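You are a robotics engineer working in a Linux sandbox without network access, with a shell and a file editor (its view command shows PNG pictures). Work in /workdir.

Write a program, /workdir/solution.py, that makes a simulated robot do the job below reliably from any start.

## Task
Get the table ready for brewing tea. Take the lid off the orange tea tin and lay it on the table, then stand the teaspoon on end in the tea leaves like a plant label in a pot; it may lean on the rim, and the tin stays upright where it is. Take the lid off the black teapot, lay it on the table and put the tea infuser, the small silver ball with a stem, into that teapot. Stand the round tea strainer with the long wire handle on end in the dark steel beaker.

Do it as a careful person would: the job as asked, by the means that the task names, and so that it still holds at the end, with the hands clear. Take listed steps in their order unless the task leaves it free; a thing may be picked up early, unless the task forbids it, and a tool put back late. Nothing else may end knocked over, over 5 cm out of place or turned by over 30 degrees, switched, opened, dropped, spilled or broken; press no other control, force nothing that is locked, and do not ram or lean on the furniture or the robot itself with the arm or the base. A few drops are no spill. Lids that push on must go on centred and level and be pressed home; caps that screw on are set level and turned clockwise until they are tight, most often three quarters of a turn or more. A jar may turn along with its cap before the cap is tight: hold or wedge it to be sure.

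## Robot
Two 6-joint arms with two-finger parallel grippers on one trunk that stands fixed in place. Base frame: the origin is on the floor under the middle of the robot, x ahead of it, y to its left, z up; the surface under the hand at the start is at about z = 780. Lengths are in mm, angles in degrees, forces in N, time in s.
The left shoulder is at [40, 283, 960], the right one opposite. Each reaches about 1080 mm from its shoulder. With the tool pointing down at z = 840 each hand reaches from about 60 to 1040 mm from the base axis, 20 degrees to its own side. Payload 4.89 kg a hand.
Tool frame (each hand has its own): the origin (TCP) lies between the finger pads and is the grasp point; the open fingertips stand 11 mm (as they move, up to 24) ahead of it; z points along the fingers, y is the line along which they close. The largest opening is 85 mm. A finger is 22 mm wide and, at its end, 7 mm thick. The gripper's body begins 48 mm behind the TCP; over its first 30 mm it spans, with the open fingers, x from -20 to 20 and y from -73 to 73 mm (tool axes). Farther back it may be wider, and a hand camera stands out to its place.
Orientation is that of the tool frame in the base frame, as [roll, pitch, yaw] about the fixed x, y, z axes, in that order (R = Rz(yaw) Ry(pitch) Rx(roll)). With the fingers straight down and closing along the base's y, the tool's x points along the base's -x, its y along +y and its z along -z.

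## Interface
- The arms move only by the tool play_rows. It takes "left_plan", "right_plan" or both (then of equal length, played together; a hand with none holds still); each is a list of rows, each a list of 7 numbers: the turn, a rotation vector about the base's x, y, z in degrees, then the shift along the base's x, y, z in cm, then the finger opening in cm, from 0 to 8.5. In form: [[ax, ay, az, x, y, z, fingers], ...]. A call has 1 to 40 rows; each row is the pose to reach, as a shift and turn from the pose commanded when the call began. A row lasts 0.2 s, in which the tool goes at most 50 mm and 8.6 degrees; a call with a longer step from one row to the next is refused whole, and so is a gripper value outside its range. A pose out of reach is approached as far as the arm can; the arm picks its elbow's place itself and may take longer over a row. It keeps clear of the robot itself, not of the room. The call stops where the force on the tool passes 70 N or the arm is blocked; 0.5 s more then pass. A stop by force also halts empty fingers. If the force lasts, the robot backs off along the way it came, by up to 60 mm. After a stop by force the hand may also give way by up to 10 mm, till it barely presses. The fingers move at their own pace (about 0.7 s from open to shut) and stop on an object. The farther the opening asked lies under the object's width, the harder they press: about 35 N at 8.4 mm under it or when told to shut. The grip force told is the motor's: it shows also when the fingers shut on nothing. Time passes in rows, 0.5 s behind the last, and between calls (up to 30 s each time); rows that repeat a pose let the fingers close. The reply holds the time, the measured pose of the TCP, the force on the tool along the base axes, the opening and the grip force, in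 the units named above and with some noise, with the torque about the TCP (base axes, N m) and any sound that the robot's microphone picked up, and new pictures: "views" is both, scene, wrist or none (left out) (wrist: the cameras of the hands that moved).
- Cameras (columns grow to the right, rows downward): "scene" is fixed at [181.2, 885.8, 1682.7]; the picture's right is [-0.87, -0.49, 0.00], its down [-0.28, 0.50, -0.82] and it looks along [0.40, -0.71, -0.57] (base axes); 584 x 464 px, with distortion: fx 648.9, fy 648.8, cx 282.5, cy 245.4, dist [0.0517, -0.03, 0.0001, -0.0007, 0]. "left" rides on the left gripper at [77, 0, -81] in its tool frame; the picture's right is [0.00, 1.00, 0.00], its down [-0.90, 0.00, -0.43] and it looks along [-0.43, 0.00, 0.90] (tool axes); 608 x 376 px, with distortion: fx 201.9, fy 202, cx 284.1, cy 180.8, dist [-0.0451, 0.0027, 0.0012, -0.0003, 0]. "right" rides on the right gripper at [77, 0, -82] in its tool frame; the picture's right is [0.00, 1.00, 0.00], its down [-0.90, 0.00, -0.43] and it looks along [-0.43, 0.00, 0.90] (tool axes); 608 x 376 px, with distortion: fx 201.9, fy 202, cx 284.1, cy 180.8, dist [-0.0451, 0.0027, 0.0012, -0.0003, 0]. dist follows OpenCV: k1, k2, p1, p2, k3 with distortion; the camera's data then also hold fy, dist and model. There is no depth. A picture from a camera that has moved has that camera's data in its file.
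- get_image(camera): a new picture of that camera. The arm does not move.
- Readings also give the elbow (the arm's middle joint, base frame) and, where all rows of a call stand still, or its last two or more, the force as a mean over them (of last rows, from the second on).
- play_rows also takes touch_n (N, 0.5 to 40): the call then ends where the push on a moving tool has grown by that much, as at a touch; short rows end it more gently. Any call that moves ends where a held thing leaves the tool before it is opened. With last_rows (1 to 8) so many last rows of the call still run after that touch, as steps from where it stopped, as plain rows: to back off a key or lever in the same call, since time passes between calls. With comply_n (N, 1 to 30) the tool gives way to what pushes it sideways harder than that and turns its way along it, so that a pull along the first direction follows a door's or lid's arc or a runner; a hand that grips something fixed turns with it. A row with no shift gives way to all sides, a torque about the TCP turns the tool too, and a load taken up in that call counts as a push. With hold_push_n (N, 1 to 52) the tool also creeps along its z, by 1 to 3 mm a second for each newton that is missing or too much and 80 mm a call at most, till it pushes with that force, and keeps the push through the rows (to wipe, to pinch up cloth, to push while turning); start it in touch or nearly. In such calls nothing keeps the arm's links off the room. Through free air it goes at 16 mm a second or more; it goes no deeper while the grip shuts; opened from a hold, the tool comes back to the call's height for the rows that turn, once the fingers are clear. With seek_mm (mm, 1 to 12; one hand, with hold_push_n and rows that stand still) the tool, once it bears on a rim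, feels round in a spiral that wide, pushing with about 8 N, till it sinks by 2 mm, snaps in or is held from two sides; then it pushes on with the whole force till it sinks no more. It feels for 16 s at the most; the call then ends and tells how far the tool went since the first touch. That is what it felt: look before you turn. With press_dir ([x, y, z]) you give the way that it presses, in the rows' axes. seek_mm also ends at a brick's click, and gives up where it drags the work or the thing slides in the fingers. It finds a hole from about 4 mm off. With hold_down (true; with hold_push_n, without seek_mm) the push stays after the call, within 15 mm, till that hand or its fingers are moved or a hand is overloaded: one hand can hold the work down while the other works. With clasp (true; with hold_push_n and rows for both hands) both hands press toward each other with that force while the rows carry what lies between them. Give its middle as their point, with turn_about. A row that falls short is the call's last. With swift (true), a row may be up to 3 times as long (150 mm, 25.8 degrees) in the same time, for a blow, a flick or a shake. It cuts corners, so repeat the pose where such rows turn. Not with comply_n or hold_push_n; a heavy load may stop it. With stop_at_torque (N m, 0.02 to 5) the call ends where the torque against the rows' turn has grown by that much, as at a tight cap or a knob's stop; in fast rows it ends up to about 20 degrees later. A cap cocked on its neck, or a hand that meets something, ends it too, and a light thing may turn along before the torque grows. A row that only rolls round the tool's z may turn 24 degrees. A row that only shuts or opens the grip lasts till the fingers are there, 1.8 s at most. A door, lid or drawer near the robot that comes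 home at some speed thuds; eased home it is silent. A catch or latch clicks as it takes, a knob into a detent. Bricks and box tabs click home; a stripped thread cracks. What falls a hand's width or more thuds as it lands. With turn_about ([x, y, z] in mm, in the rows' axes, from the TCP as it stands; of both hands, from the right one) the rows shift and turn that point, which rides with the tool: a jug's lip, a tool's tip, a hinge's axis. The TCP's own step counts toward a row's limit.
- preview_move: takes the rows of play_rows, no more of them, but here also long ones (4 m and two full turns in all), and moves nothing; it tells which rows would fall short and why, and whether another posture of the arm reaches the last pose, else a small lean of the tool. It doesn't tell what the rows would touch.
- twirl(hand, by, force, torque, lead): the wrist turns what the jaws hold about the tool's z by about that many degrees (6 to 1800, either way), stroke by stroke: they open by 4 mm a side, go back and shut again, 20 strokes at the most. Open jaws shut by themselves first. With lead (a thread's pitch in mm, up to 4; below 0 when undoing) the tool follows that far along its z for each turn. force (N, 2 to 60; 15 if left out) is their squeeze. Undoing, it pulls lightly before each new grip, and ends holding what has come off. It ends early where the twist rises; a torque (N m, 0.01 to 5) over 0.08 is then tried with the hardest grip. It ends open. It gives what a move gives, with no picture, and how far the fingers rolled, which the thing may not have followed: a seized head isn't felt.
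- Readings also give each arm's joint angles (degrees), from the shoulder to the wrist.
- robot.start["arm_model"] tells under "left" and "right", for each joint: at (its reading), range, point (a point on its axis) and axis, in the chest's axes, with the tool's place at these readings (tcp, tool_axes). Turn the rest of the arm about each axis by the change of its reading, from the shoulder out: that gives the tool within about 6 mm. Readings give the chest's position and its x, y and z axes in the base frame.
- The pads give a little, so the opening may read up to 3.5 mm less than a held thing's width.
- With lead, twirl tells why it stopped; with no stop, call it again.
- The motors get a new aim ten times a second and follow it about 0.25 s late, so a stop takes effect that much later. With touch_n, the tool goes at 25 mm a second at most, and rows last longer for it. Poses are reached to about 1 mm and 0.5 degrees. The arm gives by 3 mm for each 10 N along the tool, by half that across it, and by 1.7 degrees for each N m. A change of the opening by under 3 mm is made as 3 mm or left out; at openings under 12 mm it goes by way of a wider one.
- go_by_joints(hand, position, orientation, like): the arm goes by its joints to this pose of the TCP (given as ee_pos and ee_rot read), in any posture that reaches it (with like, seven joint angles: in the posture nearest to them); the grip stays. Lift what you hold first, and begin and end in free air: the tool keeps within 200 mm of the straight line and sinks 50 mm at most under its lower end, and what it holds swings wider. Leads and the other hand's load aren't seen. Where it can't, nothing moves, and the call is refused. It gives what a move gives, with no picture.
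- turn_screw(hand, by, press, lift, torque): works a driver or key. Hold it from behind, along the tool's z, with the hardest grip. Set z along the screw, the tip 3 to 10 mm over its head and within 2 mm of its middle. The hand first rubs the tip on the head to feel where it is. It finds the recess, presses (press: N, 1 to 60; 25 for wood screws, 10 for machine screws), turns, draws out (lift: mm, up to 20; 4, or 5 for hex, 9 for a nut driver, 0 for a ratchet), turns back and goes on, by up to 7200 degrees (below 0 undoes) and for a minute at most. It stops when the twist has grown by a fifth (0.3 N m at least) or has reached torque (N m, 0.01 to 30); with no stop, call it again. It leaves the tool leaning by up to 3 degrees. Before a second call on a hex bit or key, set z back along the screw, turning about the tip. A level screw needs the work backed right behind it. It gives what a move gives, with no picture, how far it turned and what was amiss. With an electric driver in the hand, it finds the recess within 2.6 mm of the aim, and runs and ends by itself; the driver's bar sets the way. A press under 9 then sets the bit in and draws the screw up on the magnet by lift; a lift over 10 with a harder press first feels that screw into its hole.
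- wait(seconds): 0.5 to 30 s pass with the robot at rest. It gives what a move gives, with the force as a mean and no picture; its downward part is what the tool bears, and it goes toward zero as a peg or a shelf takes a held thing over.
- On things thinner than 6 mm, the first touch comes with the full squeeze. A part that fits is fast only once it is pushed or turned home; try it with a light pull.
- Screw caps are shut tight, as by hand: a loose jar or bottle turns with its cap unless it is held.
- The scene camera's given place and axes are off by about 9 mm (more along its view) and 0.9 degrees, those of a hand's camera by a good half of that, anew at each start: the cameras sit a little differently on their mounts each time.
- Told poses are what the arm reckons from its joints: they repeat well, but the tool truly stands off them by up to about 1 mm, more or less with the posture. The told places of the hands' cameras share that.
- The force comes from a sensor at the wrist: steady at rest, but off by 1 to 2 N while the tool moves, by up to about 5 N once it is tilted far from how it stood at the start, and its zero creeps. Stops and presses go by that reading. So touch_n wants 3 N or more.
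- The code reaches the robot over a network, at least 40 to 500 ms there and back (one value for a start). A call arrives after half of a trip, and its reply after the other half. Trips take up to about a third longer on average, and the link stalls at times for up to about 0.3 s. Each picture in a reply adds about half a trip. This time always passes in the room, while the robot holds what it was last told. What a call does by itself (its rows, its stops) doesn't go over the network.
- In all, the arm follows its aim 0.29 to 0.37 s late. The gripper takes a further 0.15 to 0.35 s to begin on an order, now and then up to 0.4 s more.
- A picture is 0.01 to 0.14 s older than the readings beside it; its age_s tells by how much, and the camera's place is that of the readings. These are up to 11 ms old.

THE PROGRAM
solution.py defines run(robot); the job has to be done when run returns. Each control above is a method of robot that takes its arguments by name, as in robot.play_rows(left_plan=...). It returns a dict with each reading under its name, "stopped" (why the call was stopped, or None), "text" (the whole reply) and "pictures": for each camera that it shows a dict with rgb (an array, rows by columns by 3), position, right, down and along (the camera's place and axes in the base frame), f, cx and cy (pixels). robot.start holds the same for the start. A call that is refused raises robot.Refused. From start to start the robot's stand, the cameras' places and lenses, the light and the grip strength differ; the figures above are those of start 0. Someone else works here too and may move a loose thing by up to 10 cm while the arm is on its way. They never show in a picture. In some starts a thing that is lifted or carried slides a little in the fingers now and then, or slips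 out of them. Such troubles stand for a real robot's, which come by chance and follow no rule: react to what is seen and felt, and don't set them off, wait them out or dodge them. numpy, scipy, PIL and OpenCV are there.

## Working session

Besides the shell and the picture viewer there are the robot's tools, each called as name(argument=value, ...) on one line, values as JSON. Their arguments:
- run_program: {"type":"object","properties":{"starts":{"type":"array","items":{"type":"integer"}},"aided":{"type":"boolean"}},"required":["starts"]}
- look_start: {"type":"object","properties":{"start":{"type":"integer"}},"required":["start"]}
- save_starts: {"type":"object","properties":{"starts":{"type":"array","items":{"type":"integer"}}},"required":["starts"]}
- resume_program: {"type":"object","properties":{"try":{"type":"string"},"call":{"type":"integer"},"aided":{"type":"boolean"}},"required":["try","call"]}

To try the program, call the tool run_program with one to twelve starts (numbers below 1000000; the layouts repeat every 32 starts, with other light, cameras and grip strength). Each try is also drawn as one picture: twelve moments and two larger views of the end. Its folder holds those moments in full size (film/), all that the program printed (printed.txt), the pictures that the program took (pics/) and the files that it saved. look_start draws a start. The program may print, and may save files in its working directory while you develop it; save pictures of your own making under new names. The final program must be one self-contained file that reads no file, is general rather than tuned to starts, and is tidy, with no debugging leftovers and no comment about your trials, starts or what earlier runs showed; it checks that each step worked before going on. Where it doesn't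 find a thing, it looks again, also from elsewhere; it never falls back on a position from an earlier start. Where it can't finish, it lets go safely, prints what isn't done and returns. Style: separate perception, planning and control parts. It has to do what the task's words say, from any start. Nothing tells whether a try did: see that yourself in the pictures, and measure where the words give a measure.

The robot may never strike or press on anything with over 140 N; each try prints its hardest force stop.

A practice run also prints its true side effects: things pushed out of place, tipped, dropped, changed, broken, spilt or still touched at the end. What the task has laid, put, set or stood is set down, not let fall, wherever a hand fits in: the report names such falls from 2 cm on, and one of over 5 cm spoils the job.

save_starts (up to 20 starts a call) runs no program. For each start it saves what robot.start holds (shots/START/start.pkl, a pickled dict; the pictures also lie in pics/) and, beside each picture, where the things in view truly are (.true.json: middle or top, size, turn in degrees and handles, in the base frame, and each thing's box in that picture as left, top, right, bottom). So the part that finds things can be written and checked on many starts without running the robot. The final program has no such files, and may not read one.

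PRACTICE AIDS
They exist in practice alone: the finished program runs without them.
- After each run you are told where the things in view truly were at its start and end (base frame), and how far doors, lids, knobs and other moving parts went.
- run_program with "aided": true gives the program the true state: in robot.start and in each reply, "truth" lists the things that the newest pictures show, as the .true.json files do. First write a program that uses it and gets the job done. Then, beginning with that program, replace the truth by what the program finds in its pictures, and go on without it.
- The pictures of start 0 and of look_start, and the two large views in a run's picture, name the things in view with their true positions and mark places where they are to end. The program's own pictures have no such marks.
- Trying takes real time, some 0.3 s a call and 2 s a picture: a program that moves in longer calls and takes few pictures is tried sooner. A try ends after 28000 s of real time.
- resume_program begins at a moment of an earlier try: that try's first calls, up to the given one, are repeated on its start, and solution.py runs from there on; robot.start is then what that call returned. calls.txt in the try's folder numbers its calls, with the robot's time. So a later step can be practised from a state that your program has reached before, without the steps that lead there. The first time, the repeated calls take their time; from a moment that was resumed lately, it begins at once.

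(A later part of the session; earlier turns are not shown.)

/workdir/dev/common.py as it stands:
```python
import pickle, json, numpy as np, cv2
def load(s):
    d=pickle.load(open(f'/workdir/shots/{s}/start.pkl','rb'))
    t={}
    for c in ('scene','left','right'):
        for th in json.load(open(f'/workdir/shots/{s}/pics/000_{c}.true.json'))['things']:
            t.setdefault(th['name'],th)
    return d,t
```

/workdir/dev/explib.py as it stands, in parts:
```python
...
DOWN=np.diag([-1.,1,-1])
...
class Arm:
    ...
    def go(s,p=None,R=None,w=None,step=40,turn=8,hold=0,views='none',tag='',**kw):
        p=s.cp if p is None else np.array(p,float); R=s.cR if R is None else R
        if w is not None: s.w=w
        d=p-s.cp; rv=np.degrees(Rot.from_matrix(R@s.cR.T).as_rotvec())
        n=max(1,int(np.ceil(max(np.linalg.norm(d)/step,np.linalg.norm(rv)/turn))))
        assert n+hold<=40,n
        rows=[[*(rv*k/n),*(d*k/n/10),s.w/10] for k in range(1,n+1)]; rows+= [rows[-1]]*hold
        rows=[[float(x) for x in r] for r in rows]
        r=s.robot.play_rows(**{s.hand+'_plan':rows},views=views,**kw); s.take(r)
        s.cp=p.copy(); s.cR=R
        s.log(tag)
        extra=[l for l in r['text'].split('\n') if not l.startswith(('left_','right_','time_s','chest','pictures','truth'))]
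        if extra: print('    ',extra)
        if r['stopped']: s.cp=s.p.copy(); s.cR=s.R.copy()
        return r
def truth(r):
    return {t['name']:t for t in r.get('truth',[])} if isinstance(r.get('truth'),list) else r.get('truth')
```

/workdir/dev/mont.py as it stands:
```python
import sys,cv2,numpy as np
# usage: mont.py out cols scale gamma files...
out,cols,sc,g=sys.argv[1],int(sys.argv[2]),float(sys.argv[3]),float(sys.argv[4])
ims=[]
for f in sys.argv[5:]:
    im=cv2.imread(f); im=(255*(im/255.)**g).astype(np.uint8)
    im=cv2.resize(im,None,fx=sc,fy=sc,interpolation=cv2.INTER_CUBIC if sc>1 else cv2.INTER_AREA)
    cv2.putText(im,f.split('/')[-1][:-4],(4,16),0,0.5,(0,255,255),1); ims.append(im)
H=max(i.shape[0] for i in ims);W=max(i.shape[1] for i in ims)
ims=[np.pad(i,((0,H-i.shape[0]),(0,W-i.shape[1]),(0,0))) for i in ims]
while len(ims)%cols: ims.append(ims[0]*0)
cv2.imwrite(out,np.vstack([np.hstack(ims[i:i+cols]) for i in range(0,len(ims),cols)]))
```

View /workdir/dev/z.png

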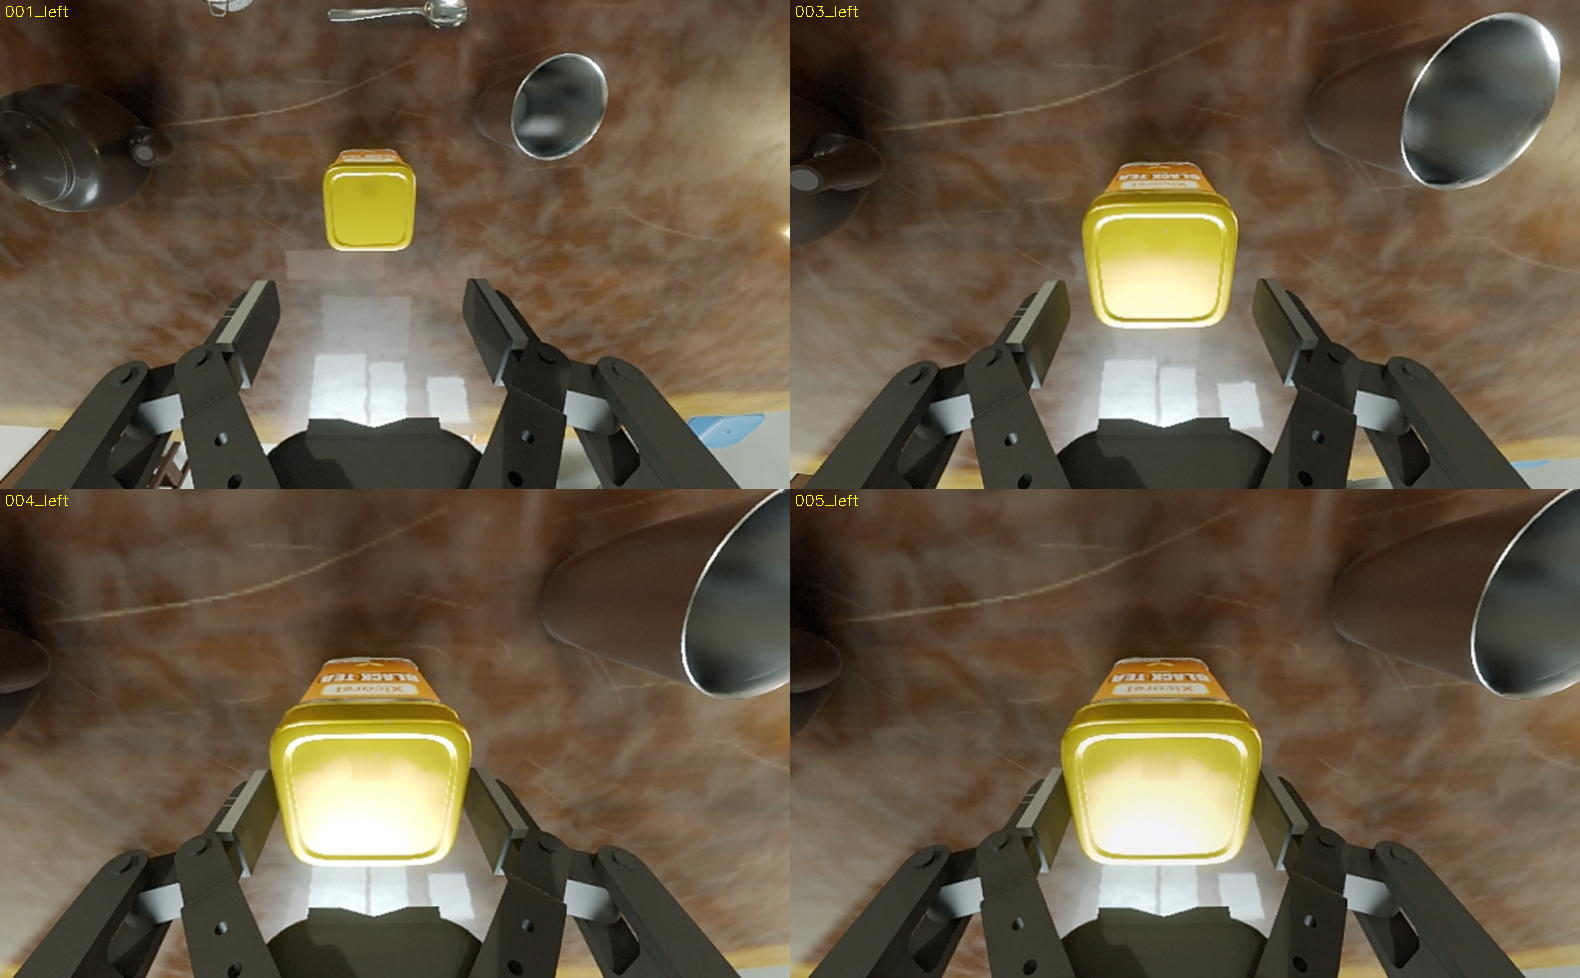

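```bash
cd /workdir/dev; cat > kin.py <<'E'
import numpy as np
from scipy.spatial.transform import Rotation as Rot
UP=np.array([0,0,1.])
def unit(v): return v/np.linalg.norm(v)
def ik(hand,p,R,flip=1):
    side=1 if hand=='right' else -1
    base=np.array([60,-420*side,960.])
    z=R[:,2]; W=p-242*z; d=W-base; rho=np.hypot(d[0],d[1])
    psi=np.arctan2(d[1],d[0])-side*np.arcsin(134/rho)
    u=np.array([np.cos(psi),np.sin(psi),0]); n=np.array([-u[1],u[0],0])
    a=flip*unit(np.cross(z,n))
    w1=W-100*a; r,h=(w1-base)@u,(w1-base)[2]; L=np.hypot(r,h)
    c=(L*L-425**2-392**2)/(2*425*392)
    if abs(c)>1: return None
    q3=np.arccos(c); q1=np.arctan2(r,h)-np.arctan2(392*np.sin(q3),425+392*c)
    q4=np.degrees(q1+q3-np.arctan2(a@u,a[2]))+90
    q4=(q4+76.5)%360-76.5
    m=side*n
    q5=np.degrees(np.arctan2(z@np.cross(n,a)*1,z@m))
    x=R[:,0]
    q6=side*np.degrees(np.arctan2(np.cross(-a,x)@z,-a@x))
    el=base+425*(np.sin(q1)*u+np.cos(q1)*UP)
    q=np.array([side*np.degrees(psi),np.degrees(q1),0,np.degrees(q3),q4,q5,q6])
    caps=[(base+138*m,el+138*m,55),(el+147*m,el+27*m,58),(el+7*m,w1-127*m,42),(w1-147*m,w1-7*m,42),(w1-20*a,W,42),(W-20*z,W+100*z,42)]
    return q,caps
E
python3 - <<'E'
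from common import *; from kin import *
for s in (0,1,7):
  d,t=load(s)
  for h in ('left','right'):
    R=Rot.from_euler('xyz',d[h+'_ee_rot'],degrees=True).as_matrix()
    print(h,ik(h,np.array(d[h+'_ee_pos']),R)[0].round(1),d[h+'_joint angles'])
# check against the product of turns
d,t=load(0)
def fk(h,q):
    m=d['arm_model'][h]; p=np.array(m['tcp']); R=np.array(m['tool_axes']).T
    for j in range(6,-1,-1):
        if j==2: continue
        Q=Rot.from_rotvec(np.radians(q[j]-m['at'][j])*unit(np.array(m['axis'][j]))).as_matrix()
        o=np.array(m['point'][j]); p=o+Q@(p-o); R=Q@R
    return p+[0,0,960],R
for h in ('left','right'):
  for q in ([20,30,0,60,130,50,40],[-10,20,0,80,20,120,-70],[10,20,0,80,200,-60,100]):
    p,R=fk(h,q); print(h,q,ik(h,p,R,1 if q[5]>0 else -1)[0].round(1))
E
```

```text
left [ 8.5 -1.1  0.  85.5 84.4 90.   8.5] [8.4, -1.1, 0.0, 85.4, 84.3, 90.0, 8.4]
right [21.9 -0.6  0.  83.6 83.  90.  21.9] [21.9, -0.6, 0.0, 83.6, 83.0, 90.0, 21.9]
left [ 6.1  3.7  0.  87.3 91.  90.   6.1] [6.1, 3.7, 0.0, 87.4, 91.0, 90.0, 6.1]
right [10.8  1.1  0.  89.5 90.5 90.  10.8] [10.8, 1.1, 0.0, 89.5, 90.5, 90.0, 10.9]
left [-7.2  8.4  0.  82.9 91.3 90.  -7.2] [-7.2, 8.4, 0.0, 82.9, 91.3, 90.0, -7.2]
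right [ 8.6 -0.8  0.  82.9 82.2 89.9  8.5] [8.6, -0.8, 0.0, 82.8, 82.2, 89.9, 8.5]
left [20, 30, 0, 60, 130, 50, 40] [ 20.  30.   0.  60. 130.  50.  40.]
left [-10, 20, 0, 80, 20, 120, -70] [-10.  20.   0.  80.  20. 120. -70.]
left [10, 20, 0, 80, 200, -60, 100] [ 10.  20.   0.  80. 200. -60. 100.]
right [20, 30, 0, 60, 130, 50, 40] [ 20.  30.   0.  60. 130.  50.  40.]
right [-10, 20, 0, 80, 20, 120, -70] [-10.  20.   0.  80.  20. 120. -70.]
right [10, 20, 0, 80, 200, -60, 100] [ 10.  20.   0.  80. 200. -60. 100.]
```

```bash
cd /workdir/dev; cat >> kin.py <<'E'
def tool(heading,elev,cam_below=True):
    h,e=np.radians([heading,elev])
    z=np.array([np.cos(h)*np.cos(e),np.sin(h)*np.cos(e),-np.sin(e)])
    y=np.array([-np.sin(h),np.cos(h),0])*(1 if cam_below else -1)
    return np.column_stack([np.cross(y,z),y,z])
def balls(hand,p,R,w=85,flip=1):
    r=ik(hand,p,R,flip)
    if r is None: return None
    q,caps=r; B=[]
    for a,b,rad in caps:
        n=int(np.linalg.norm(b-a)/25)+2
        B+=[[*(a+(b-a)*t),rad] for t in np.linspace(0,1,n)]
    G=[[0,0,-120,42],[0,0,-95,40],[82,0,-92,30],[55,0,-112,18]]
    G+=[[0,y,-66,20] for y in (-53,-26,0,26,53)]+[[0,s*(w/2+15),-35,15] for s in (-1,1)]
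    G=np.array(G,float); G[:,:3]=p+G[:,:3]@R.T
    return q,np.vstack([B,G])
def gap(A,B): return (np.linalg.norm(A[:,None,:3]-B[None,:,:3],axis=2)-A[:,None,3]-B[None,:,3]).min()
def cyl_gap(A,C):
    C=np.array(C,float)
    dr=np.linalg.norm(A[:,None,:2]-C[None,:,:2],axis=2)-C[None,:,2]; dz=A[:,None,2]-C[None,:,3]
    d=np.where((dr>0)&(dz>0),np.hypot(dr,dz),np.maximum(dr,dz))-A[:,None,3]
    return min(d.min(),(A[:,2]-A[:,3]-780).min())
def limits(q): return min(q[4]+66,273-q[4],170-abs(q[5]),abs(q[5])-5,175-abs(q[6]),q[3]-5)
E
python3 - <<'E'
from kin import *
for dx in (0,-100):
  obs=[(830+dx,-150,63,914),(830+dx,-55,22,887),(830+dx,-240,25,880),(650+dx,-150,21,890),(690+dx,20,36,827),(610+dx,20,40,810),(800+dx,300,39,885),(710+dx,180,70,794)]
  tin=np.array([880+dx,150,0.]); res=[]
  for holder,puller in (('right','left'),('left','right')):
    H=[];P=[]
    for hd in (0,90,-90,180):
      for cb in (True,False):
        for fl in (1,-1):
          for e in (10,20,25,30,35,40,45):
            for zz in (820,835,850):
              R=tool(hd,e,cb); p=tin+[0,0,zz]-15*tool(hd,0)[:,2]
              b=balls(holder,p,R,85,fl); b2=balls(holder,p-50*R[:,2],R,85,fl)
              if b is None or b2 is None or limits(b[0])<5: continue
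              g=min(cyl_gap(b[1],obs),cyl_gap(b2[1],obs),cyl_gap(b[1][:-2],[(880+dx,150,41,915)])+15)
              if g>5: H.append((g,(hd,e,cb,fl,zz),b))
          for e in (90,80,70,60,50,40):
            if fl<0: continue
            R=tool(hd,e,cb); p=tin+[0,0,890]
            b=balls(puller,p,R,85,fl); b2=balls(puller,p+[0,0,50],R,85,fl)
            if b is None or b2 is None or limits(b[0])<5 or limits(b2[0])<5: continue
            P.append((cyl_gap(b[1],obs),(hd,e,cb),b))
    for g,k,b in H:
      for g2,k2,b2 in P:
        gg=gap(b[1],b2[1]); res.append((min(g,g2,gg),holder,k,k2,round(g),round(gg),b[0].round(),b2[0].round()))
  res.sort(key=lambda r:-r[0]); seen=set()
  for r in res:
    key=(r[1],r[2][0],r[2][2],r[2][3],r[3][1]==90)
    if key in seen: continue
    seen.add(key); print(dx,round(r[0]),*r[1:])
E
```

```text
0 20 left (-90, 40, False, 1, 850) (90, 40, True) 20 38 [ -5.  58.   0.  58. 111.  40.  83.] [ 17.  76.   0.  21. 116.  43. -65.]
0 19 right (90, 40, False, 1, 850) (-90, 50, True) 19 24 [ 16.  76.   0.  27. 121.  42. 114.] [ -1.  55.   0.  54. 108.  50. -92.]
0 12 left (-90, 35, True, 1, 850) (90, 40, True) 12 52 [ -5.  59.   0.  58. 109.  35. -99.] [ 17.  76.   0.  21. 116.  43. -65.]
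0 10 left (0, 10, False, -1, 850) (90, 40, True) 32 10 [  13.   50.    0.   79.   28. -103.    2.] [ 17.  76.   0.  21. 116.  43. -65.]
0 8 right (90, 45, True, 1, 850) (90, 90, False) 8 27 [ 17.  76.   0.  23. 116.  47. -67.] [  9.  59.   0.  38.  97.  90. -81.]
0 8 right (90, 45, True, 1, 850) (90, 80, False) 8 13 [ 17.  76.   0.  23. 116.  47. -67.] [ 12.  62.   0.  32.  92. 100. -78.]
0 2 right (0, 10, False, -1, 835) (-90, 40, True) 17 2 [  36.   84.    0.   10.   -8. -125.    7.] [ -3.  56.   0.  57. 108.  40. -95.]
0 2 right (0, 30, False, 1, 835) (-90, 40, True) 5 2 [  34.   76.    0.   43.  174.  119. -161.] [ -3.  56.   0.  57. 108.  40. -95.]
0 -2 right (0, 35, True, 1, 850) (0, 90, True) 12 -2 [ 34.  73.   0.  44. 166. 117.  21.] [ 9. 59.  0. 38. 97. 90.  9.]
0 -7 right (0, 35, False, 1, 820) (0, 90, True) 10 -7 [  34.   75.    0.   43.  168.  117. -159.] [ 9. 59.  0. 38. 97. 90.  9.]
0 -9 right (0, 10, False, -1, 835) (0, 90, True) 17 -9 [  36.   84.    0.   10.   -8. -125.    7.] [ 9. 59.  0. 38. 97. 90.  9.]
0 -10 right (0, 35, True, 1, 850) (-90, 40, True) 12 -10 [ 34.  73.   0.  44. 166. 117.  21.] [ -3.  56.   0.  57. 108.  40. -95.]
0 -10 left (0, 35, True, 1, 850) (90, 40, True) 12 -10 [ 12.  54.   0.  87. 195. 100.   7.] [ 17.  76.   0.  21. 116.  43. -65.]
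0 -24 right (90, 45, False, 1, 820) (90, 90, True) 8 -24 [ 17.  78.   0.  24. 118.  47. 113.] [ 9. 59.  0. 38. 97. 90. 99.]
-100 29 right (0, 10, False, -1, 850) (0, 90, False) 32 29 [  40.   65.    0.   48.   10. -129.    8.] [  11.   43.    0.   68.  111.   90. -169.]
-100 20 right (0, 40, True, 1, 850) (0, 90, False) 20 35 [ 38.  61.   0.  66. 170. 118.  26.] [  11.   43.    0.   68.  111.   90. -169.]
-100 20 right (0, 40, True, 1, 850) (0, 80, False) 20 22 [ 38.  61.   0.  66. 170. 118.  26.] [  11.   39.    0.   78.  127.   92. -169.]
-100 20 left (0, 40, True, 1, 850) (0, 80, False) 20 22 [ 14.  45.   0. 104. 197. 101.   9.] [  31.   65.    0.   29.  102.   95. -149.]
-100 20 left (-90, 40, False, 1, 850) (90, 50, True) 20 24 [ -5.  45.   0.  83. 122.  40.  82.] [ 21.  57.   0.  54. 128.  53. -64.]
-100 19 right (0, 20, False, -1, 820) (180, 70, False) 19 21 [  40.   70.    0.   37.   -8. -127.   16.] [ 9. 56.  0. 41. 77. 87.  9.]
-100 17 left (0, 10, False, -1, 835) (0, 80, False) 17 21 [  16.   42.    0.   97.   39. -105.    3.] [  31.   65.    0.   29.  102.   95. -149.]
-100 15 right (90, 45, False, 1, 835) (-90, 40, True) 16 25 [ 19.  60.   0.  59. 137.  48. 115.] [ -4.  43.   0.  81. 119.  40. -96.]
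-100 12 left (-90, 35, True, 1, 850) (90, 80, True) 12 44 [  -6.   46.    0.   83.  121.   35. -101.] [ 28.  67.   0.  24.  96.  81. -62.]
-100 8 right (90, 45, True, 1, 850) (90, 90, False) 8 27 [ 19.  59.   0.  59. 136.  48. -65.] [ 11.  43.   0.  68. 111.  90. -79.]
-100 8 right (90, 45, True, 1, 850) (90, 80, False) 8 13 [ 19.  59.   0.  59. 136.  48. -65.] [ 14.  45.   0.  63. 106. 100. -76.]
-100 5 right (0, 35, False, 1, 820) (180, 70, False) 10 5 [  38.   65.    0.   65.  179.  120. -156.] [ 9. 56.  0. 41. 77. 87.  9.]
-100 -7 right (0, 30, False, 1, 835) (0, 90, False) 7 -7 [  39.   66.    0.   65.  185.  123. -158.] [  11.   43.    0.   68.  111.   90. -169.]
-100 -26 left (90, 45, True, 1, 850) (0, 40, True) 8 -26 [ 23.  61.   0.  45.  84. 130. 121.] [ 37.  59.   0.  63. 165. 117.  26.]
-100 -26 left (90, 45, False, 1, 850) (0, 40, True) 16 -26 [ 23.  61.   0.  45.  84. 130. -59.] [ 37.  59.   0.  63. 165. 117.  26.]
-100 -35 right (90, 40, False, 1, 850) (0, 90, True) 14 -35 [ 18.  60.   0.  61. 141.  43. 116.] [ 11.  43.   0.  68. 111.  90.  11.]
```

```bash
cd /workdir/dev; cat >> explib.py <<'E'
def tool(heading,elev,cam_below=True):
    h,e=np.radians([heading,elev])
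    z=np.array([np.cos(h)*np.cos(e),np.sin(h)*np.cos(e),-np.sin(e)])
    y=np.array([-np.sin(h),np.cos(h),0])*(1 if cam_below else -1)
    return np.column_stack([np.cross(y,z),y,z])
E
sed -i "s/'pictures','truth'))\]/'pictures','truth','left joints','right joints'))]/; s/'left joints','right joints'))/'left joints','right joints'))/" explib.py
cat > e2.py <<'E'
def run(robot):
    L=Arm(robot,'left'); Rr=Arm(robot,'right')
    T=truth(robot.start)
    L.go([560,150,1050],DOWN,tag='pose')
    Rr.go([540,-60,1150],tool(90,40),views='both',tag='look at left')
    Rr.go([520,0,1130],tool(90,30),views='wrist',tag='look at left')
    L.go(w=0,hold=2)
    robot.get_image(camera='right')
    L.go(R=tool(-90,90),w=85)
    robot.get_image(camera='right')
    L.go(w=0,hold=2)
    robot.get_image(camera='right')
    Rr.go([520,-200,1150],DOWN)
    L.go([560,250,1100],DOWN,w=85)
    sp=np.array(T['teaspoon']['centre']); st=np.array(T['tea strainer']['centre']); inf=np.array(T['tea infuser']['centre']); tp=np.array(T['teapot lid']['centre'])
    L.go(sp+[30,0,50],DOWN,views='wrist',tag='spoon top')
    L.go(sp+[-20,0,60],tool(0,50),views='wrist',tag='spoon side')
    L.go([700,300,930],DOWN,views='wrist',tag='beaker')
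    L.go([560,330,1100],DOWN)
    Rr.go(st+[40,0,70],DOWN,views='wrist',tag='strainer top')
    Rr.go(st+[0,0,150],tool(90,90))
    Rr.go(st+[0,-10,60],tool(90,75),views='wrist',tag='strainer side')
    Rr.go(st+[0,0,200],DOWN)
    Rr.go(inf+[0,0,110],DOWN,views='wrist',tag='infuser')
    Rr.go(inf+[-20,0,60],tool(0,50),views='wrist',tag='infuser side')
    Rr.go(inf+[0,0,150],DOWN)
    Rr.go(tp+[0,0,100],DOWN,views='wrist',tag='teapot')
    Rr.go(tp+[0,0,50],DOWN,views='wrist',tag='teapot')
    Rr.go(tp+[-20,0,55],tool(0,50),views='wrist',tag='teapot side')
    Rr.go(tp+[0,0,100],DOWN)
    Rr.go(tp+[0,0,25],DOWN,w=40,views='wrist',tag='teapot knob')
    Rr.go(w=0,hold=2,views='wrist',tag='close')
    Rr.go(tp+[0,0,80],step=10,views='both',tag='lift')
    Rr.go(tp+[0,-150,80],step=20,views='both',tag='aside')
    print(Rr.last['truth'])
E
cat explib.py e2.py > ../solution.py
```

```text
(no output)
```

run_program(starts=[1], aided=true)

```text
start 1: the program ran to its end; ended at 68 s after 30 calls; force stops 0; side effects: guest teapot lid is still touched; picture: runs/005_start1/film.png
truly, at the start (base frame, mm): tea strainer middle [530.0, 20.0, 804.0], turned 0.0 degrees; beaker top [700.0, 300.0, 784.0], turned -90.0 degrees; tea tin middle [780.0, 150.0, 836.0], turned -90.0 degrees; teaspoon middle [610.0, 180.0, 787.0], turned 90.0 degrees; teapot lid middle [730.0, -150.0, 896.0], turned -90.0 degrees; slab table guest end top [820.0, 0.0, 780.0], turned -90.0 degrees; tea infuser middle [550.0, -150.0, 835.0], turned -90.0 degrees; lid middle [780.0, 150.0, 887.0], turned -90.0 degrees; steel beaker middle [700.0, 300.0, 833.0], turned -90.0 degrees; dark teapot middle [730.0, -147.0, 833.0], turned -90.0 degrees
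truly, at the end (base frame, mm): tea strainer middle [530.0, 20.0, 804.0], turned 0.0 degrees; beaker top [700.0, 301.0, 784.0], turned -92.0 degrees; tea tin middle [780.0, 150.0, 836.0], turned -90.0 degrees; teaspoon middle [610.0, 180.0, 787.0], turned 90.0 degrees; tea tin top [780.0, 150.0, 784.0], turned -90.0 degrees; teapot lid middle [729.0, -300.0, 949.0], turned -90.0 degrees; slab table guest end top [820.0, 0.0, 780.0], turned -90.0 degrees; tea infuser middle [550.0, -150.0, 835.0], turned -90.0 degrees; guest teapot top [730.0, -150.0, 787.0], turned -90.0 degrees; dark teapot middle [730.0, -147.0, 833.0], turned -90.0 degrees; steel beaker middle [700.0, 301.0, 833.0], turned -92.0 degrees; lid middle [780.0, 150.0, 887.0], turned -90.0 degrees; tasting bowl middle [670.0, -640.0, 795.0], turned -90.0 degrees
err=[ 0.4 -0.1 -0.1] rerr=[ 0.1  0.2 -0.2] w=40.1 g=0.1 F=[ 0.1 -0.1  0.5] T=[0.01, 0.02, 0.0] q=[11.2, 35.3, 0.0, 76.1, 111.3, 89.8, 11.4] stop=None
[62.9] close: p=[ 730.6 -149.6  922.8] err=[0.6 0.4 1.8] rerr=[ 0.1  0.1 -0.2] w=17.5 g=37.9 F=[ 0.  -0.8  3.9] T=[0.07, 0.06, -0.01] q=[11.2, 35.2, 0.0, 76.0, 111.2, 89.9, 11.4] stop=None
[65.2] lift: p=[ 729.8 -149.9  975.8] err=[-0.2  0.1 -0.2] rerr=[ 0.1  0.2 -0.2] w=17.5 g=37.5 F=[ 0.9 -0.6 -0.4] T=[0.07, 0.11, -0.02] q=[11.2, 32.9, 0.0, 71.7, 104.4, 89.8, 11.4] stop=None
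[68.0] aside: p=[ 729.6 -300.   976.3] err=[-0.4  0.   0.3] rerr=[ 0.2  0.2 -0.1] w=17.5 g=37.3 F=[ 0.3  0.2 -0.2] T=[-0.02, 0.06, -0.01] q=[-1.3, 27.2, 0.0, 80.6, 107.6, 89.8, -1.1] stop=None
[{'name': 'tea strainer', 'centre': [530.0, 20.0, 804.0], 'size': [184.0, 65.0, 47.0], 'yaw': 0.0, 'tilt': 0, 'foot_top_z': [780.0, 827.0], 'handles': [[490.0, 20.0, 794.0]]}, {'name': 'beaker', 'top': [700.0, 301.0, 784.0], 'size': [42.0, 42.0], 'yaw': -92.0}, {'name': 'tea tin', 'centre': [780.0, 150.0, 836.0], 'size': [74.0, 74.0, 113.0], 'yaw': -90.0, 'tilt': 0, 'foot_top_z': [780.0, 893.0]}, {'name': 'teaspoon', 'centre': [610.0, 180.0, 787.0], 'size': [140.0, 29.0, 14.0], 'yaw': 90.0, 'tilt': 0, 'foot_top_z': [780.0, 794.0], 'handles': [[610.0, 160.0, 787.0]]}, {'name': 'tea tin', 'top': [780.0, 150.0, 784.0], 'size': [51.0, 51.0], 'yaw': -90.0}, {'name': 'teapot lid', 'centre': [729.0, -300.0, 949.0], 'size': [77.0, 77.0, 36.0], 'yaw': -90.0, 'tilt': 0, 'foot_top_z': [931.0, 968.0], 'handles': [[729.0, -300.0, 964.0]]}, {'name': 'slab table guest end', 'top': [820.0, 0.0, 780.0], 'size': [1700.0, 920.0], 'yaw': -90.0}, {'name': 'tea infuser', 'centre': [550.0, -150.0, 835.0], 'size': [42.0, 42.0, 110.0], 'yaw': -90.0, 'tilt': 0, 'foot_top_z': [780.0, 890.0]}, {'name': 'guest teapot', 'top': [730.0, -150.0, 787.0], 'size': [65.0, 65.0], 'yaw': -90.0}, {'name': 'dark teapot', 'centre': [730.0, -147.0, 833.0], 'size': [227.0, 126.0, 107.0], 'yaw': -90.0, 'tilt': 0, 'foot_top_z': [780.0, 887.0], 'handles': [[730.0, -256.0, 841.0]]}, {'name': 'steel beaker', 'centre': [700.0, 301.0, 833.0], 'size': [77.0, 75.0, 105.0], 'yaw': -92.0, 'tilt': 0, 'foot_top_z': [780.0, 885.0]}, {'name': 'lid', 'centre': [780.0, 150.0, 887.0], 'size': [82.0, 82.0, 18.0], 'yaw': -90.0, 'tilt': 0, 'foot_top_z':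 [878.0, 896.0]}, {'name': 'tasting bowl', 'centre': [670.0, -640.0, 795.0], 'size': [85.0, 83.0, 30.0], 'yaw': -90.0, 'tilt': 0, 'foot_top_z': [780.0, 810.0]}]
```

```bash
cd /workdir/runs/005_start1; cut -c1-200 printed.txt | grep "^\[.*: p=" | cut -c1-175; ls pics/*.png | tr '\n' ' '; cd /workdir/dev; P=../runs/005_start1/pics; python3 mont.py z.png 2 1.3 0.7 $(ls $P/*_right.png | sed -n '3,6p')
```

```text
[1.4] pose: p=[ 559.3  150.2 1050.1] err=[-0.7  0.2  0.1] rerr=[ 0.1  0.2 -0. ] w=85.2 g=0.0 F=[-0.1  0.1  0.4] T=[-0.02, -0.01, 0.0] q=[14.8, 9.5, 0.0, 93.3, 102.6, 90.1, 14.
[5.0] look at left: p=[ 540.4  -60.2 1150.1] err=[ 0.4 -0.2  0.1] rerr=[-0.2 -0.1  0. ] w=85.2 g=0.0 F=[-0.6 -1.   1.1] T=[0.01, -0.05, 0.02] q=[4.8, 1.6, 0.0, 101.4, 108.7, 4
[6.5] look at left: p=[5.1940e+02 2.0000e-01 1.1299e+03] err=[-0.6  0.2 -0.1] rerr=[-0.5 -0.1  0. ] w=85.2 g=0.0 F=[ 0.  -1.2  1.1] T=[0.01, 0.0, 0.11] q=[9.4, 4.4, 0.0, 109.3
[9.4] : p=[ 559.5  150.4 1049.7] err=[-0.5  0.4 -0.3] rerr=[-0.   0.1  0. ] w=0.0 g=30.8 F=[-0.1  0.   0.1] T=[0.01, 0.0, 0.0] q=[14.7, 9.4, 0.0, 93.4, 102.8, 90.0, 14.7] stop
[13.2] : p=[ 559.4  150.3 1049.7] err=[-0.6  0.3 -0.3] rerr=[-0.   0.2  0.2] w=85.2 g=0.1 F=[ 0.   0.5 -0.3] T=[-0.07, 0.01, 0.0] q=[14.7, 9.5, 0.0, 93.3, 102.6, 89.9, -75.1] 
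[16.2] : p=[ 559.3  150.3 1049.7] err=[-0.7  0.3 -0.3] rerr=[ 0.   0.2 -0. ] w=0.0 g=20.8 F=[ 0.   0.3 -0.1] T=[-0.06, 0.01, 0.01] q=[14.7, 9.5, 0.0, 93.3, 102.6, 89.9, -75.3]
[20.4] : p=[ 520.1 -200.5 1150. ] err=[ 0.1 -0.5  0. ] rerr=[ 0.  -0.2 -0. ] w=85.2 g=0.2 F=[0.7 0.8 0.4] T=[-0.12, 0.11, 0.01] q=[10.3, -0.1, 0.0, 89.2, 89.3, 90.1, 10.3] sto
[23.7] : p=[ 560.2  250.4 1099.6] err=[ 0.2  0.4 -0.4] rerr=[-0.   0.2  0.2] w=85.2 g=0.1 F=[-0.1  0.2 -0.2] T=[-0.03, -0.04, 0.0] q=[4.0, 3.0, 0.0, 93.2, 96.0, 90.0, 4.3] sto
[26.2] spoon top: p=[639.6 180.1 837.4] err=[-0.4  0.1  0.4] rerr=[0.1 0.3 0.1] w=85.2 g=0.0 F=[ 0.  -0.1  0.8] T=[0.01, 0.01, 0.02] q=[10.1, 29.8, 0.0, 99.6, 129.1, 90.1, 10.
[28.6] spoon side: p=[590.  180.3 847.7] err=[0.  0.3 0.7] rerr=[ 0.1 -0.  -0. ] w=85.2 g=0.0 F=[-2.1 -0.1  1.5] T=[-0.01, -0.11, 0.0] q=[15.1, 28.3, 0.0, 130.0, 197.3, 99.7, 
[30.9] beaker: p=[699.4 299.9 930.6] err=[-0.6 -0.1  0.6] rerr=[-0.1 -0.   0.1] w=85.2 g=0.0 F=[-0.6  0.   0.3] T=[0.0, -0.07, 0.01] q=[-1.3, 25.6, 0.0, 90.2, 115.8, 89.9, -1.
[33.1] : p=[ 559.7  330.2 1100.2] err=[-0.3  0.2  0.2] rerr=[ 0.  -0.2  0.2] w=85.2 g=0.1 F=[-0.1  0.2  0.2] T=[-0.03, -0.02, 0.0] q=[-5.1, -0.1, 0.0, 96.4, 96.5, 89.9, -5.0] 
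[35.8] strainer top: p=[569.8  20.2 873.4] err=[-0.2  0.2 -0.6] rerr=[-0.3 -0.1  0.1] w=85.2 g=0.0 F=[0.1 0.  0.4] T=[0.01, 0.02, 0.02] q=[29.5, 32.1, 0.0, 89.3, 121.4, 90.3, 
[39.3] : p=[529.8  19.9 953.9] err=[-0.2 -0.1 -0.1] rerr=[ 0.1 -0.2 -0.2] w=85.2 g=0.1 F=[ 0.7 -0.1 -0.3] T=[-0.01, 0.11, -0.01] q=[31.1, 23.4, 0.0, 89.9, 113.5, 90.0, -58.7] 
[40.8] strainer side: p=[529.8  10.1 864.7] err=[-0.2  0.1  0.7] rerr=[-0.2  0.2  0.2] w=85.2 g=0.0 F=[ 0.5 -0.3  0.7] T=[0.05, 0.07, 0.05] q=[25.1, 25.8, 0.0, 104.7, 136.8, 7
[44.3] : p=[ 529.7   19.6 1003.7] err=[-0.3 -0.4 -0.3] rerr=[0.2 0.1 0.1] w=85.2 g=0.1 F=[ 0.9  0.2 -0.2] T=[-0.02, 0.12, -0.02] q=[31.0, 21.1, 0.0, 85.4, 106.5, 89.8, 30.9] s
[46.2] infuser: p=[ 549.7 -150.2  944.7] err=[-0.3 -0.2 -0.3] rerr=[ 0.4  0.1 -0.2] w=85.2 g=0.1 F=[0.6 0.2 0.1] T=[-0.04, 0.1, 0.0] q=[14.8, 13.3, 0.0, 105.2, 118.5, 89.6, 15
[48.5] infuser side: p=[ 529.9 -149.6  895.7] err=[-0.1  0.4  0.7] rerr=[-0.1  0.2 -0.1] w=85.2 g=0.2 F=[3.  0.9 0.3] T=[-0.13, 0.39, 0.02] q=[21.9, 17.5, 0.0, 134.1, 189.3, 1
[50.8] : p=[ 550.4 -149.4  985. ] err=[0.4 0.6 0. ] rerr=[-0.2  0.  -0.1] w=85.2 g=0.1 F=[ 0.5  0.1 -0.2] T=[-0.02, 0.07, 0.0] q=[15.1, 11.1, 0.0, 101.4, 112.4, 90.2, 15.2] st
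[52.7] teapot: p=[ 730.1 -149.8  995.6] err=[ 0.1  0.2 -0.4] rerr=[ 0.   0.2 -0.1] w=85.2 g=0.0 F=[0.3 0.3 0.1] T=[-0.06, 0.04, -0.02] q=[11.2, 32.3, 0.0, 69.6, 101.8, 89.9, 1
[54.2] teapot: p=[ 730.1 -149.9  946.2] err=[0.1 0.1 0.2] rerr=[ 0.  -0.  -0.1] w=85.2 g=0.0 F=[ 0.5 -0.3  0.1] T=[0.04, 0.07, 0.0] q=[11.2, 34.1, 0.0, 74.3, 108.4, 90.0, 11.3
[56.5] teapot side: p=[ 709.5 -150.1  951.8] err=[-0.5 -0.1  0.8] rerr=[ 0.2  0.1 -0.1] w=85.2 g=0.0 F=[2.7 0.8 0.4] T=[-0.12, 0.38, 0.01] q=[14.8, 25.6, 0.0, 107.6, 172.2, 99
[58.8] : p=[ 729.8 -149.7  995.8] err=[-0.2  0.3 -0.2] rerr=[-0.2 -0.3 -0.2] w=85.2 g=0.0 F=[ 0.4 -0.2  0. ] T=[0.03, 0.06, -0.02] q=[11.4, 32.1, 0.0, 70.0, 102.4, 90.2, 11.5]
[60.7] teapot knob: p=[ 730.4 -150.1  920.9] err=[ 0.4 -0.1 -0.1] rerr=[ 0.1  0.2 -0.2] w=40.1 g=0.1 F=[ 0.1 -0.1  0.5] T=[0.01, 0.02, 0.0] q=[11.2, 35.3, 0.0, 76.1, 111.3, 89
[62.9] close: p=[ 730.6 -149.6  922.8] err=[0.6 0.4 1.8] rerr=[ 0.1  0.1 -0.2] w=17.5 g=37.9 F=[ 0.  -0.8  3.9] T=[0.07, 0.06, -0.01] q=[11.2, 35.2, 0.0, 76.0, 111.2, 89.9, 11
[65.2] lift: p=[ 729.8 -149.9  975.8] err=[-0.2  0.1 -0.2] rerr=[ 0.1  0.2 -0.2] w=17.5 g=37.5 F=[ 0.9 -0.6 -0.4] T=[0.07, 0.11, -0.02] q=[11.2, 32.9, 0.0, 71.7, 104.4, 89.8, 
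[68.0] aside: p=[ 729.6 -300.   976.3] err=[-0.4  0.   0.3] rerr=[ 0.2  0.2 -0.1] w=17.5 g=37.3 F=[ 0.3  0.2 -0.2] T=[-0.02, 0.06, -0.01] q=[-1.3, 27.2, 0.0, 80.6, 107.6, 89.8
pics/000_left.png pics/000_right.png pics/000_scene.png pics/002_right.png pics/002_scene.png pics/003_right.png pics/005_right.png pics/008_right.png pics/010_right.png pics/014_left.png pics/016_left.png pics/017_left.png pics/020_right.png pics/023_right.png pics/025_right.png pics/027_right.png pics/029_right.png pics/031_right.png pics/032_right.png pics/035_right.png pics/036_right.png pics/037_right.png pics/037_scene.png pics/038_right.png pics/038_scene.png 
```

View /workdir/dev/z.png

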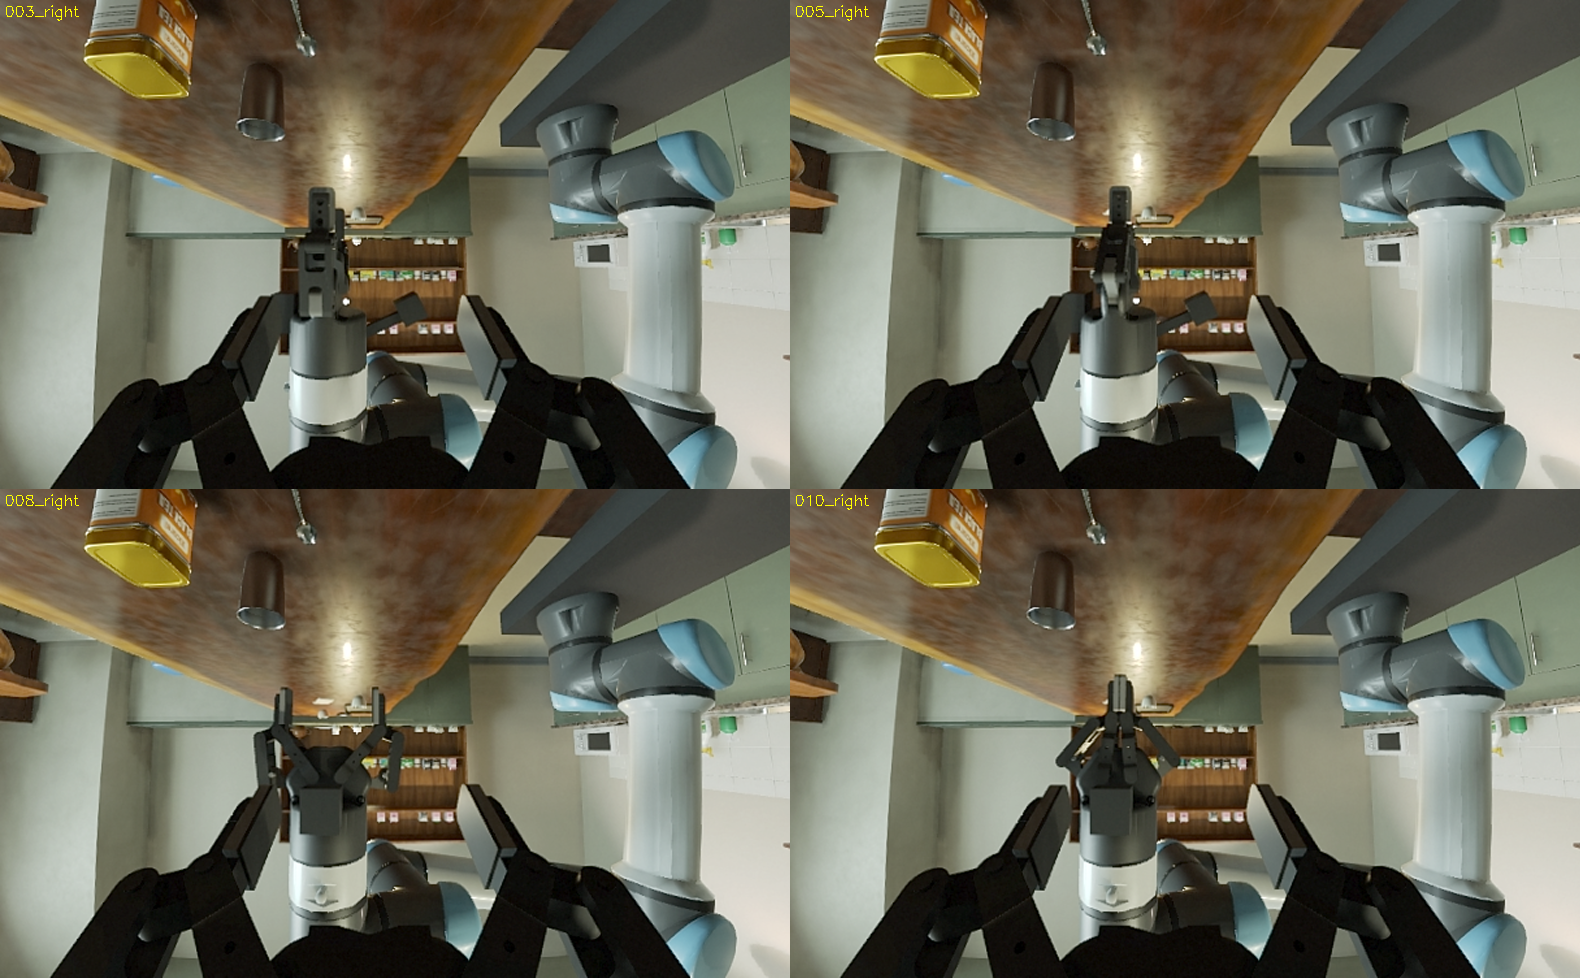

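```bash
cd /workdir/dev; cat >> common.py <<'E'
def pic(path):
    c=json.load(open(path[:-4]+'.json')); c={k:(np.array(v) if isinstance(v,list) else v) for k,v in c.items()}
    c['rgb']=cv2.imread(path)[...,::-1].copy(); return c
def proj(c,P):
    d=np.asarray(P,float)-c['position']; z=d@c['along']; x=d@c['right']/z; y=d@c['down']/z
    k1,k2,p1,p2,k3=c['dist']; r2=x*x+y*y; g=1+k1*r2+k2*r2*r2+k3*r2**3
    return np.stack([c['f']*(x*g+2*p1*x*y+p2*(r2+2*x*x))+c['cx'],c['fy']*(y*g+p1*(r2+2*y*y)+2*p2*x*y)+c['cy']],-1)
def gam(im,g=0.6): return (255*(im/255.)**g).astype(np.uint8)
def rect(c,o,u,v,ur,vr,s=4,g=0.6,grid=10):
    """plane through o; picture right=u, up=v"""
    U,V=np.meshgrid(np.arange(ur[0],ur[1],1/s),np.arange(vr[1],vr[0],-1/s))
    P=np.array(o,float)+U[...,None]*np.array(u,float)+V[...,None]*np.array(v,float)
    m=proj(c,P).astype(np.float32); im=gam(cv2.remap(c['rgb'],m[...,0],m[...,1],cv2.INTER_CUBIC),g).copy()
    if grid:
      for a in range(int(np.ceil(ur[0]/grid))*grid,ur[1],grid):
        x=int((a-ur[0])*s)
        if a%(2*grid)==0: cv2.putText(im,str(a),(x-8,12),0,0.38,(0,255,255),1)
        for b in range(int(np.ceil(vr[0]/grid))*grid,vr[1],grid):
            y=int((vr[1]-b)*s); cv2.circle(im,(x,y),1 if (a and b) else 2,(0,255,0),-1)
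            if b%(2*grid)==0: cv2.putText(im,str(b),(0,y+4),0,0.38,(0,255,255),1)
    return im
def sheet(ims,cols,out='z.png'):
    H=max(i.shape[0] for i in ims);W=max(i.shape[1] for i in ims)
    ims=[np.pad(i,((0,H-i.shape[0]),(0,W-i.shape[1]),(0,0))) for i in ims]
    while len(ims)%cols: ims.append(ims[0]*0)
    cv2.imwrite(out,np.vstack([np.hstack(ims[i:i+cols]) for i in range(0,len(ims),cols)])[...,::-1])
E
python3 - <<'E'
from common import *
P='../runs/005_start1/pics/'
o=[559.4,150.3,1049.8]
a=rect(pic(P+'003_right.png'),o,[-1,0,0],[0,0,1],(-60,110),(-30,150),3.5)
b=rect(pic(P+'008_right.png'),o,[1,0,0],[0,0,1],(-85,85),(-30,150),3.5)
c=rect(pic(P+'010_right.png'),o,[1,0,0],[0,0,1],(-85,85),(-30,150),3.5)
d=rect(pic(P+'014_left.png'),[610,180,789],[0,1,0],[-1,0,0],(-85,85),(-40,40),3.5)
e=rect(pic(P+'016_left.png'),[610,180,780],[0,1,0],[0,0,1],(-85,85),(-30,50),3.5)
f=rect(pic(P+'017_left.png'),[700,300,885],[0,1,0],[-1,0,0],(-85,85),(-50,50),3.5)
g=rect(pic(P+'027_right.png'),[550,-150,780],[0,1,0],[0,0,1],(-85,85),(-20,130),3.5)
h=rect(pic(P+'032_right.png'),[730,-150,780],[0,1,0],[0,0,1],(-130,130),(0,150),2.3)
sheet([a,b,c,np.vstack([d,e]),f,g],3)
E
```

```text
(no output)
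```

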